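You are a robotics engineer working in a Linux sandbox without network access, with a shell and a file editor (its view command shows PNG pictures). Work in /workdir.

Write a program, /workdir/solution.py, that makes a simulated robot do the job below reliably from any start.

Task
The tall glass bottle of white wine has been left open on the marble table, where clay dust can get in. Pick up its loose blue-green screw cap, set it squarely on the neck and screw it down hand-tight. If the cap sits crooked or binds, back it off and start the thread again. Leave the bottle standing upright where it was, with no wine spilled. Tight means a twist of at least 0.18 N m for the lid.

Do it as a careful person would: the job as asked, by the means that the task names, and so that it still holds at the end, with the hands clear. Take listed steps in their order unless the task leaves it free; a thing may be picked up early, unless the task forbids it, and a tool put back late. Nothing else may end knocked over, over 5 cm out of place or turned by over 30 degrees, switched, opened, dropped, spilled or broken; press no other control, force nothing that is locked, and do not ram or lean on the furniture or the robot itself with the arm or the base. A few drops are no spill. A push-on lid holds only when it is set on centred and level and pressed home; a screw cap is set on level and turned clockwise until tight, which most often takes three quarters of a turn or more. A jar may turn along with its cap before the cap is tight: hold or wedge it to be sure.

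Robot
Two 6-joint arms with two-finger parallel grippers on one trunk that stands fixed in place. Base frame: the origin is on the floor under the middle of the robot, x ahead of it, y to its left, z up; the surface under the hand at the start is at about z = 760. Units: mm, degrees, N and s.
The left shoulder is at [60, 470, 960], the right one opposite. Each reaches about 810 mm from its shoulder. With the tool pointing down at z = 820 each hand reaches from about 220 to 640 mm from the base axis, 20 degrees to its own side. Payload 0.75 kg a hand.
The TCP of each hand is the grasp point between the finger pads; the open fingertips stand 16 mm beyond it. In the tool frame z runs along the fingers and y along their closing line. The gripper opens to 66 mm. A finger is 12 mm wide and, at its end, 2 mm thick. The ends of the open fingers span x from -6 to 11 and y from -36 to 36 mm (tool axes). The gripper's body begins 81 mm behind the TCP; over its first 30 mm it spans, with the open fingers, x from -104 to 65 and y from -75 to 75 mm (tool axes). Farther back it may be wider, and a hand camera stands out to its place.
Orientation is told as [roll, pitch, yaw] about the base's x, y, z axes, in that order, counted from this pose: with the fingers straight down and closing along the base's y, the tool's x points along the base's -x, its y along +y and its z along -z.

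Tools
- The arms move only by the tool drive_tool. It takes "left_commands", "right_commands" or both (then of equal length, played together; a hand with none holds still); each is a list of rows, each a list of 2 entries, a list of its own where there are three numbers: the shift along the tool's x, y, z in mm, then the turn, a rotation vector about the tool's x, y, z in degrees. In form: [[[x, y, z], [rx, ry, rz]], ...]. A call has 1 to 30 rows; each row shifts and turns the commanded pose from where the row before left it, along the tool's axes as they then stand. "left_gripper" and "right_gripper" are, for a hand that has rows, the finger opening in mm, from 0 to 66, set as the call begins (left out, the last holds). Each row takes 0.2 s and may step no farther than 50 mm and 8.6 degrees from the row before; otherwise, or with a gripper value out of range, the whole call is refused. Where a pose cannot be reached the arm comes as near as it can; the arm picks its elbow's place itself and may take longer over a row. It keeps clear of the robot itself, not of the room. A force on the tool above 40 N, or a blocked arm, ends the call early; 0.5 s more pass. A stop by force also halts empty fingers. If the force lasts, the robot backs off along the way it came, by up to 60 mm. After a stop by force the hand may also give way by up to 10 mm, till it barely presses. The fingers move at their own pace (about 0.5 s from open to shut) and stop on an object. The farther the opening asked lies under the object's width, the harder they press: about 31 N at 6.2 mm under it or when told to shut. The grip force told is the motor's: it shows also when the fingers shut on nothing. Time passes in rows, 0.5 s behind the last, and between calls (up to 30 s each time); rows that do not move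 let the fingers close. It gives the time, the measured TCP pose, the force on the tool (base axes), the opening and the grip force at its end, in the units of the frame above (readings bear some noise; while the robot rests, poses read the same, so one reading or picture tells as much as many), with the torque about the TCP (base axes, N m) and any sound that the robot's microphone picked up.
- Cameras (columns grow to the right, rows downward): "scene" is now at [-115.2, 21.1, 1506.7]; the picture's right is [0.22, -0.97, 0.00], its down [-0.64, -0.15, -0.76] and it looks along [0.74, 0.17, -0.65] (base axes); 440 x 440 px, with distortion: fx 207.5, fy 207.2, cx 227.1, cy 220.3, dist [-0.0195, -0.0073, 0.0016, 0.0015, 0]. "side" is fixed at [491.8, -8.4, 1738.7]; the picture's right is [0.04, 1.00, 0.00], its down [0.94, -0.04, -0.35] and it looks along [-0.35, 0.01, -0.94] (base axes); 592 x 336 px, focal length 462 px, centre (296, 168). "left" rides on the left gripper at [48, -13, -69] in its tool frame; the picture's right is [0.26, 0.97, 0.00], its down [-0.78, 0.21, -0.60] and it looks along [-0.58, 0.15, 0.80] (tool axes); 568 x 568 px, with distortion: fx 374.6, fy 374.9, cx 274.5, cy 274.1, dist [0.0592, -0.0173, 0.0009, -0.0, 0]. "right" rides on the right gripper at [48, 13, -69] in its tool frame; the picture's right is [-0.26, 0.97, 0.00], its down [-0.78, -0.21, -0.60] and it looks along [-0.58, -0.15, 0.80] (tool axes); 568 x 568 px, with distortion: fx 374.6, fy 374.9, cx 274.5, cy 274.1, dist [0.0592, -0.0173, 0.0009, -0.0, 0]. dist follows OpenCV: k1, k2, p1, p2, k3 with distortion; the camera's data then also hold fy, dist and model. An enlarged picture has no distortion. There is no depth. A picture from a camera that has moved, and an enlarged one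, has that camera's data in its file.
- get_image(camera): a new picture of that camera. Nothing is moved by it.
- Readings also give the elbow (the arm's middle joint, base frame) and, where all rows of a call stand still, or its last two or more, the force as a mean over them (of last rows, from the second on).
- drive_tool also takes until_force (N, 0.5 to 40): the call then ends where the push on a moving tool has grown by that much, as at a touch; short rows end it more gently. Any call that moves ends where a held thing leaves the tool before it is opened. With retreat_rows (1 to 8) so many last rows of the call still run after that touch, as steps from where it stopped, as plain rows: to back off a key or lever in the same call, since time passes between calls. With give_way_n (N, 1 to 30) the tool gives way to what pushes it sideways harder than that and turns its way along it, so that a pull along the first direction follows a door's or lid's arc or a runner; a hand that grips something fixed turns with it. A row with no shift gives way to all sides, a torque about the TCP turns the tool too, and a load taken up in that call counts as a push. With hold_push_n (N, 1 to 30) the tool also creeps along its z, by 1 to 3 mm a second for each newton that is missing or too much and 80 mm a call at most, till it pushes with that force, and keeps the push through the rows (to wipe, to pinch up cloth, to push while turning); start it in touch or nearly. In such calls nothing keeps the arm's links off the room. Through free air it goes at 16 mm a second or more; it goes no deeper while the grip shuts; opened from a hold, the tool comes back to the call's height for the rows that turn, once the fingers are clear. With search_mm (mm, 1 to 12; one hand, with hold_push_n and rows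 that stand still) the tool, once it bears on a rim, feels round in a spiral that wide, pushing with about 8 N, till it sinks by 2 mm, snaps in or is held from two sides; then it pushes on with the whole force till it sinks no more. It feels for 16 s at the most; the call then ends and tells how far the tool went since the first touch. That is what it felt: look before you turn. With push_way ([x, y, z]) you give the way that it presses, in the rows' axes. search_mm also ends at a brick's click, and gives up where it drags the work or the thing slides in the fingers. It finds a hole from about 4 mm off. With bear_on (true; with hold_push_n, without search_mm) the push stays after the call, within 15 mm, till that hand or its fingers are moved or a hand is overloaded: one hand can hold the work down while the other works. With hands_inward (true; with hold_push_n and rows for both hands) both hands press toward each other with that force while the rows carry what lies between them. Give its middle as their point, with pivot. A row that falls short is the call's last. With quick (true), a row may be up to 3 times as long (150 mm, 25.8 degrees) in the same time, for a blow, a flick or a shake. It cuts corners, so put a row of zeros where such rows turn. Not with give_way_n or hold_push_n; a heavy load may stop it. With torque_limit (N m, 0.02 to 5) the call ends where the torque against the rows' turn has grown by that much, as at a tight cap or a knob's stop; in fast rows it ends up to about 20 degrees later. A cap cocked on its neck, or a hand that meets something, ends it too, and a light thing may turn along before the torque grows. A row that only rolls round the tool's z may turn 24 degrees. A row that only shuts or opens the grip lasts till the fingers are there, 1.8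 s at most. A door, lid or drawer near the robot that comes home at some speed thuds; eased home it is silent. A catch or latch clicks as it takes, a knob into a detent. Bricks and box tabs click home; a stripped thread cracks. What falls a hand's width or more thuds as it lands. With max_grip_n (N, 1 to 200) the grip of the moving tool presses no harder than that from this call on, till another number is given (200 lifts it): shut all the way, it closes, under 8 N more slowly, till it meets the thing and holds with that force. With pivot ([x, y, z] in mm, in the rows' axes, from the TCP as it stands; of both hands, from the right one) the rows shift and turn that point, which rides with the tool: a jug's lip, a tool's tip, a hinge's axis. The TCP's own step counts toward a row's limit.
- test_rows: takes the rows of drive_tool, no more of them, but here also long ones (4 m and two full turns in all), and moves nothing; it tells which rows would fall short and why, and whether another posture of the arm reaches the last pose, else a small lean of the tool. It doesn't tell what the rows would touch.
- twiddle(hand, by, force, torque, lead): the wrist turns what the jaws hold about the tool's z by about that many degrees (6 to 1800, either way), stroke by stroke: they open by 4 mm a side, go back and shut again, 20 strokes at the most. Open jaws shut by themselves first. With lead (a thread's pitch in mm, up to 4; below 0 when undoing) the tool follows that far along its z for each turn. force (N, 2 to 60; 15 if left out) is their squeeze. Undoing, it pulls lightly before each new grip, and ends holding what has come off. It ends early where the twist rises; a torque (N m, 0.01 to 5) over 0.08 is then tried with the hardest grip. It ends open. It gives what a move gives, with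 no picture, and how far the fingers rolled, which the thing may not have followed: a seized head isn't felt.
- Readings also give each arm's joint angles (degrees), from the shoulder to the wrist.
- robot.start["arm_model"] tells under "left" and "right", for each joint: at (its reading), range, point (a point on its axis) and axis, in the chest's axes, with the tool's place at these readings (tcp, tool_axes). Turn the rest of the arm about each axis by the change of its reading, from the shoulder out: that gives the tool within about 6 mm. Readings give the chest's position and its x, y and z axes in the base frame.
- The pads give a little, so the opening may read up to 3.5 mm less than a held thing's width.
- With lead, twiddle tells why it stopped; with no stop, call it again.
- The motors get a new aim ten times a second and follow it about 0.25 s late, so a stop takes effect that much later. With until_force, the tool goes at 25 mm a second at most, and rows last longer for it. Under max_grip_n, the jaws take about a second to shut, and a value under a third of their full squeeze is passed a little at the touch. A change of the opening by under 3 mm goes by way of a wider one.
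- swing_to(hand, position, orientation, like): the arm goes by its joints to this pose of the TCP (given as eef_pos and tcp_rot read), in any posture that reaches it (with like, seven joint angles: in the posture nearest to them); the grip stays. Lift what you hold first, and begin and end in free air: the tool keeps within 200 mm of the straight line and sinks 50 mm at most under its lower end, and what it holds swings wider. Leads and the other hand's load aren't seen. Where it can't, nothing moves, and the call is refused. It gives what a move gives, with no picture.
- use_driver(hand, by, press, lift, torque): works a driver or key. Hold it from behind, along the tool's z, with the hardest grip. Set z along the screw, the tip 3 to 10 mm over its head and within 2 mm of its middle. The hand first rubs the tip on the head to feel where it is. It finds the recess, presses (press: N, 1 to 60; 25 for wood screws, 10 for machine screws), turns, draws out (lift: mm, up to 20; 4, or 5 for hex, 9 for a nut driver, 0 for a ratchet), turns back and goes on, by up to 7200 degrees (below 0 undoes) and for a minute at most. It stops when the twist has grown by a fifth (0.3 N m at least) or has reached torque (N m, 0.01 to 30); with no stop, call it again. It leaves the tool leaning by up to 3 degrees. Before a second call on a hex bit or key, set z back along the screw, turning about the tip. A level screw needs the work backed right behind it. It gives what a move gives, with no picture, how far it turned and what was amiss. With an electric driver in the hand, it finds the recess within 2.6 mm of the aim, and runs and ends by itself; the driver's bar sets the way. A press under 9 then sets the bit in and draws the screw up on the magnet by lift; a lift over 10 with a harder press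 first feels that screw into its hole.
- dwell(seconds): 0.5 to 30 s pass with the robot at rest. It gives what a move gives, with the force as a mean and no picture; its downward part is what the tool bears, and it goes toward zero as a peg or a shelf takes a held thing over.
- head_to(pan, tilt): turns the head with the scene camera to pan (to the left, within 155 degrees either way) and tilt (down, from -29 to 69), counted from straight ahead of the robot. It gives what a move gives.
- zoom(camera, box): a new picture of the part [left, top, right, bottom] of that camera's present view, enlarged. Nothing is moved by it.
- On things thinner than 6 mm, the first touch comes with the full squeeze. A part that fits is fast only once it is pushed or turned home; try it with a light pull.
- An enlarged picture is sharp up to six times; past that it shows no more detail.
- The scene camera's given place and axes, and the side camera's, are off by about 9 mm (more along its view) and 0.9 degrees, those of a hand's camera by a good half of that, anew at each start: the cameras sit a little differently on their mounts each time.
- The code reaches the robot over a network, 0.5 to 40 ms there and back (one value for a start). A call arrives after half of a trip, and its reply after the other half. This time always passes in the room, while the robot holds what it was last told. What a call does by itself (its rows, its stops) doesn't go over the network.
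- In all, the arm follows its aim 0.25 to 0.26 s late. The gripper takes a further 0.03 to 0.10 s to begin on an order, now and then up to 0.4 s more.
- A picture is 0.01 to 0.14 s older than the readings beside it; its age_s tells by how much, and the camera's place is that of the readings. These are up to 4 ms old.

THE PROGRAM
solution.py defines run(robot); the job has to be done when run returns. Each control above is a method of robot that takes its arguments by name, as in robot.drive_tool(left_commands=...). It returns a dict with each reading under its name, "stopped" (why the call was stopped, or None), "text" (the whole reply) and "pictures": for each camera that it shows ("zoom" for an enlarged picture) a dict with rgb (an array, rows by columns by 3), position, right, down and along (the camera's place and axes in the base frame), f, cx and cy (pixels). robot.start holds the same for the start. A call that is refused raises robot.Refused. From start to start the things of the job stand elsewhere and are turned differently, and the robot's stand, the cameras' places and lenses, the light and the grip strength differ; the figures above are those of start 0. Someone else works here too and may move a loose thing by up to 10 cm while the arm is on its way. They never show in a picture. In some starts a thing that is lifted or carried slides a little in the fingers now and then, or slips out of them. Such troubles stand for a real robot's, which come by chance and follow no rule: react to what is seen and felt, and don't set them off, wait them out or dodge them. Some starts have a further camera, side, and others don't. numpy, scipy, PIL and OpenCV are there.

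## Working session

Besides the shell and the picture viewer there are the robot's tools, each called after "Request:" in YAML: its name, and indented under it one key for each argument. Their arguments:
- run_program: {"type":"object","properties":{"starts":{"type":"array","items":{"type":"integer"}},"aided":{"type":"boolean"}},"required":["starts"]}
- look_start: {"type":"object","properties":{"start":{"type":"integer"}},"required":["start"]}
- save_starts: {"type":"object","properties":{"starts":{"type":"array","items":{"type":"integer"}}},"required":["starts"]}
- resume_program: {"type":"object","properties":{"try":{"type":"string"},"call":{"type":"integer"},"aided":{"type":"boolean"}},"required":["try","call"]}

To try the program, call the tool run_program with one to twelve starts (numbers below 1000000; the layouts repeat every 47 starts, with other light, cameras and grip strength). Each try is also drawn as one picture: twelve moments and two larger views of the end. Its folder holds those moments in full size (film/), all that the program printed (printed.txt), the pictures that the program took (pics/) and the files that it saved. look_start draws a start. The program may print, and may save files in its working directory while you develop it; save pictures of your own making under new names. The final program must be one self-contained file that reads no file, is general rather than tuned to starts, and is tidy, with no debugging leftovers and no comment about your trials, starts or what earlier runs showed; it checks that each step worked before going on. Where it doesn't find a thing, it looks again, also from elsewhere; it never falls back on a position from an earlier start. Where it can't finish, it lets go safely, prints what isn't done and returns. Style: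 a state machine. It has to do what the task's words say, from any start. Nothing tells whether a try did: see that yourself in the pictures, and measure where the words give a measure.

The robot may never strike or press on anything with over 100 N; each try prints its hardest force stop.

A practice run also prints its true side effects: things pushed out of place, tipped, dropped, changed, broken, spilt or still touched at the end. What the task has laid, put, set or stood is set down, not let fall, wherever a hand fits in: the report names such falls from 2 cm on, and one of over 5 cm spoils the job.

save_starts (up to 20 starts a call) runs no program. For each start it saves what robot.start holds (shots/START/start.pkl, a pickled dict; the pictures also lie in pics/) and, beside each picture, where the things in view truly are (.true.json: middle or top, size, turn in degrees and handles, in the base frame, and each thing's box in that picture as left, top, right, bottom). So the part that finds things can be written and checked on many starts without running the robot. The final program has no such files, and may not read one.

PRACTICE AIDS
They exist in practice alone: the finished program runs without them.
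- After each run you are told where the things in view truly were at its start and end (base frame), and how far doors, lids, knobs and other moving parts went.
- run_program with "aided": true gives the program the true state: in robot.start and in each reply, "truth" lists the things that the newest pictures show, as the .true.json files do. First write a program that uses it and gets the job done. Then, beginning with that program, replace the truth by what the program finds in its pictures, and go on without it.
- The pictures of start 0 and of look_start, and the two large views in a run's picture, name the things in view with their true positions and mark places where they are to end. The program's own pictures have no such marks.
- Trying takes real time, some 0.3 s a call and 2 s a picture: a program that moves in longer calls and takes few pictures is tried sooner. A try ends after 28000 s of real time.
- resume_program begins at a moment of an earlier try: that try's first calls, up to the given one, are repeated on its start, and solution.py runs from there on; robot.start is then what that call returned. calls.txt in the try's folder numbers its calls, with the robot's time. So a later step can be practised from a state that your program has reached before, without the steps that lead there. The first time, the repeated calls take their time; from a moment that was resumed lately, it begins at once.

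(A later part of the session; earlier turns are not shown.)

View /workdir/out/endviews.png

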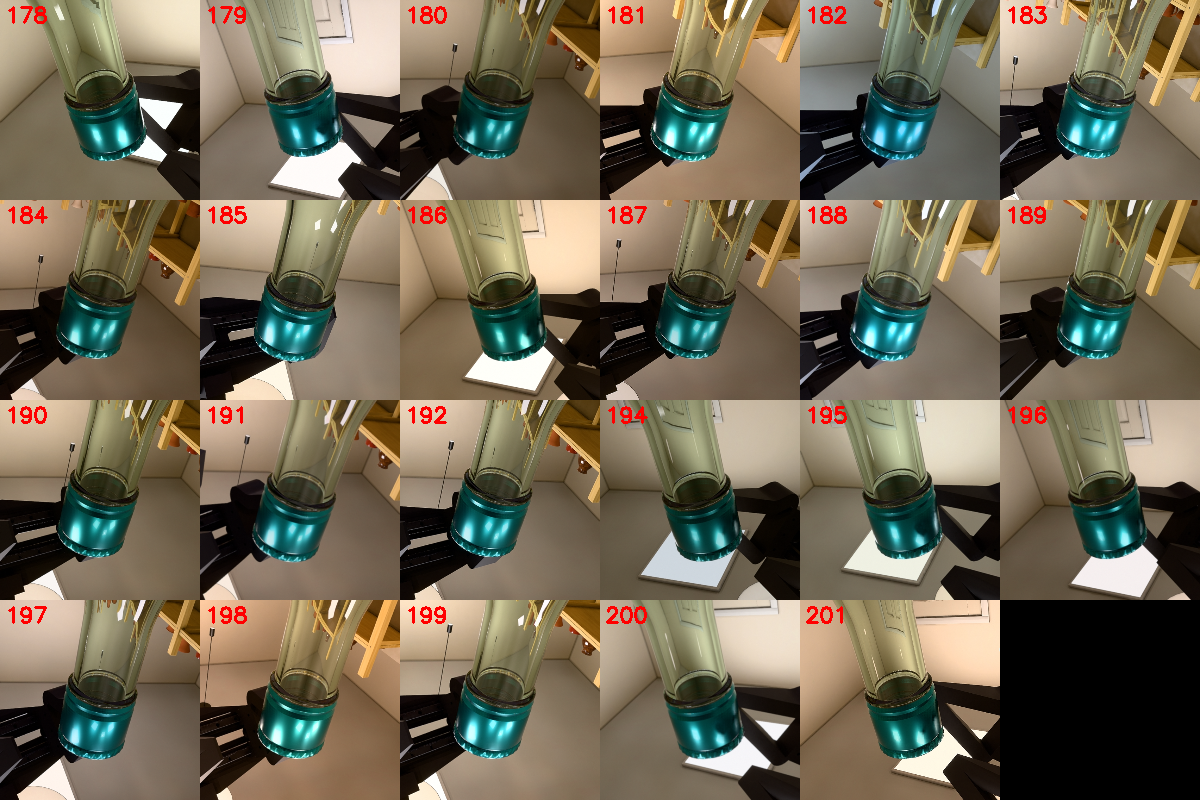

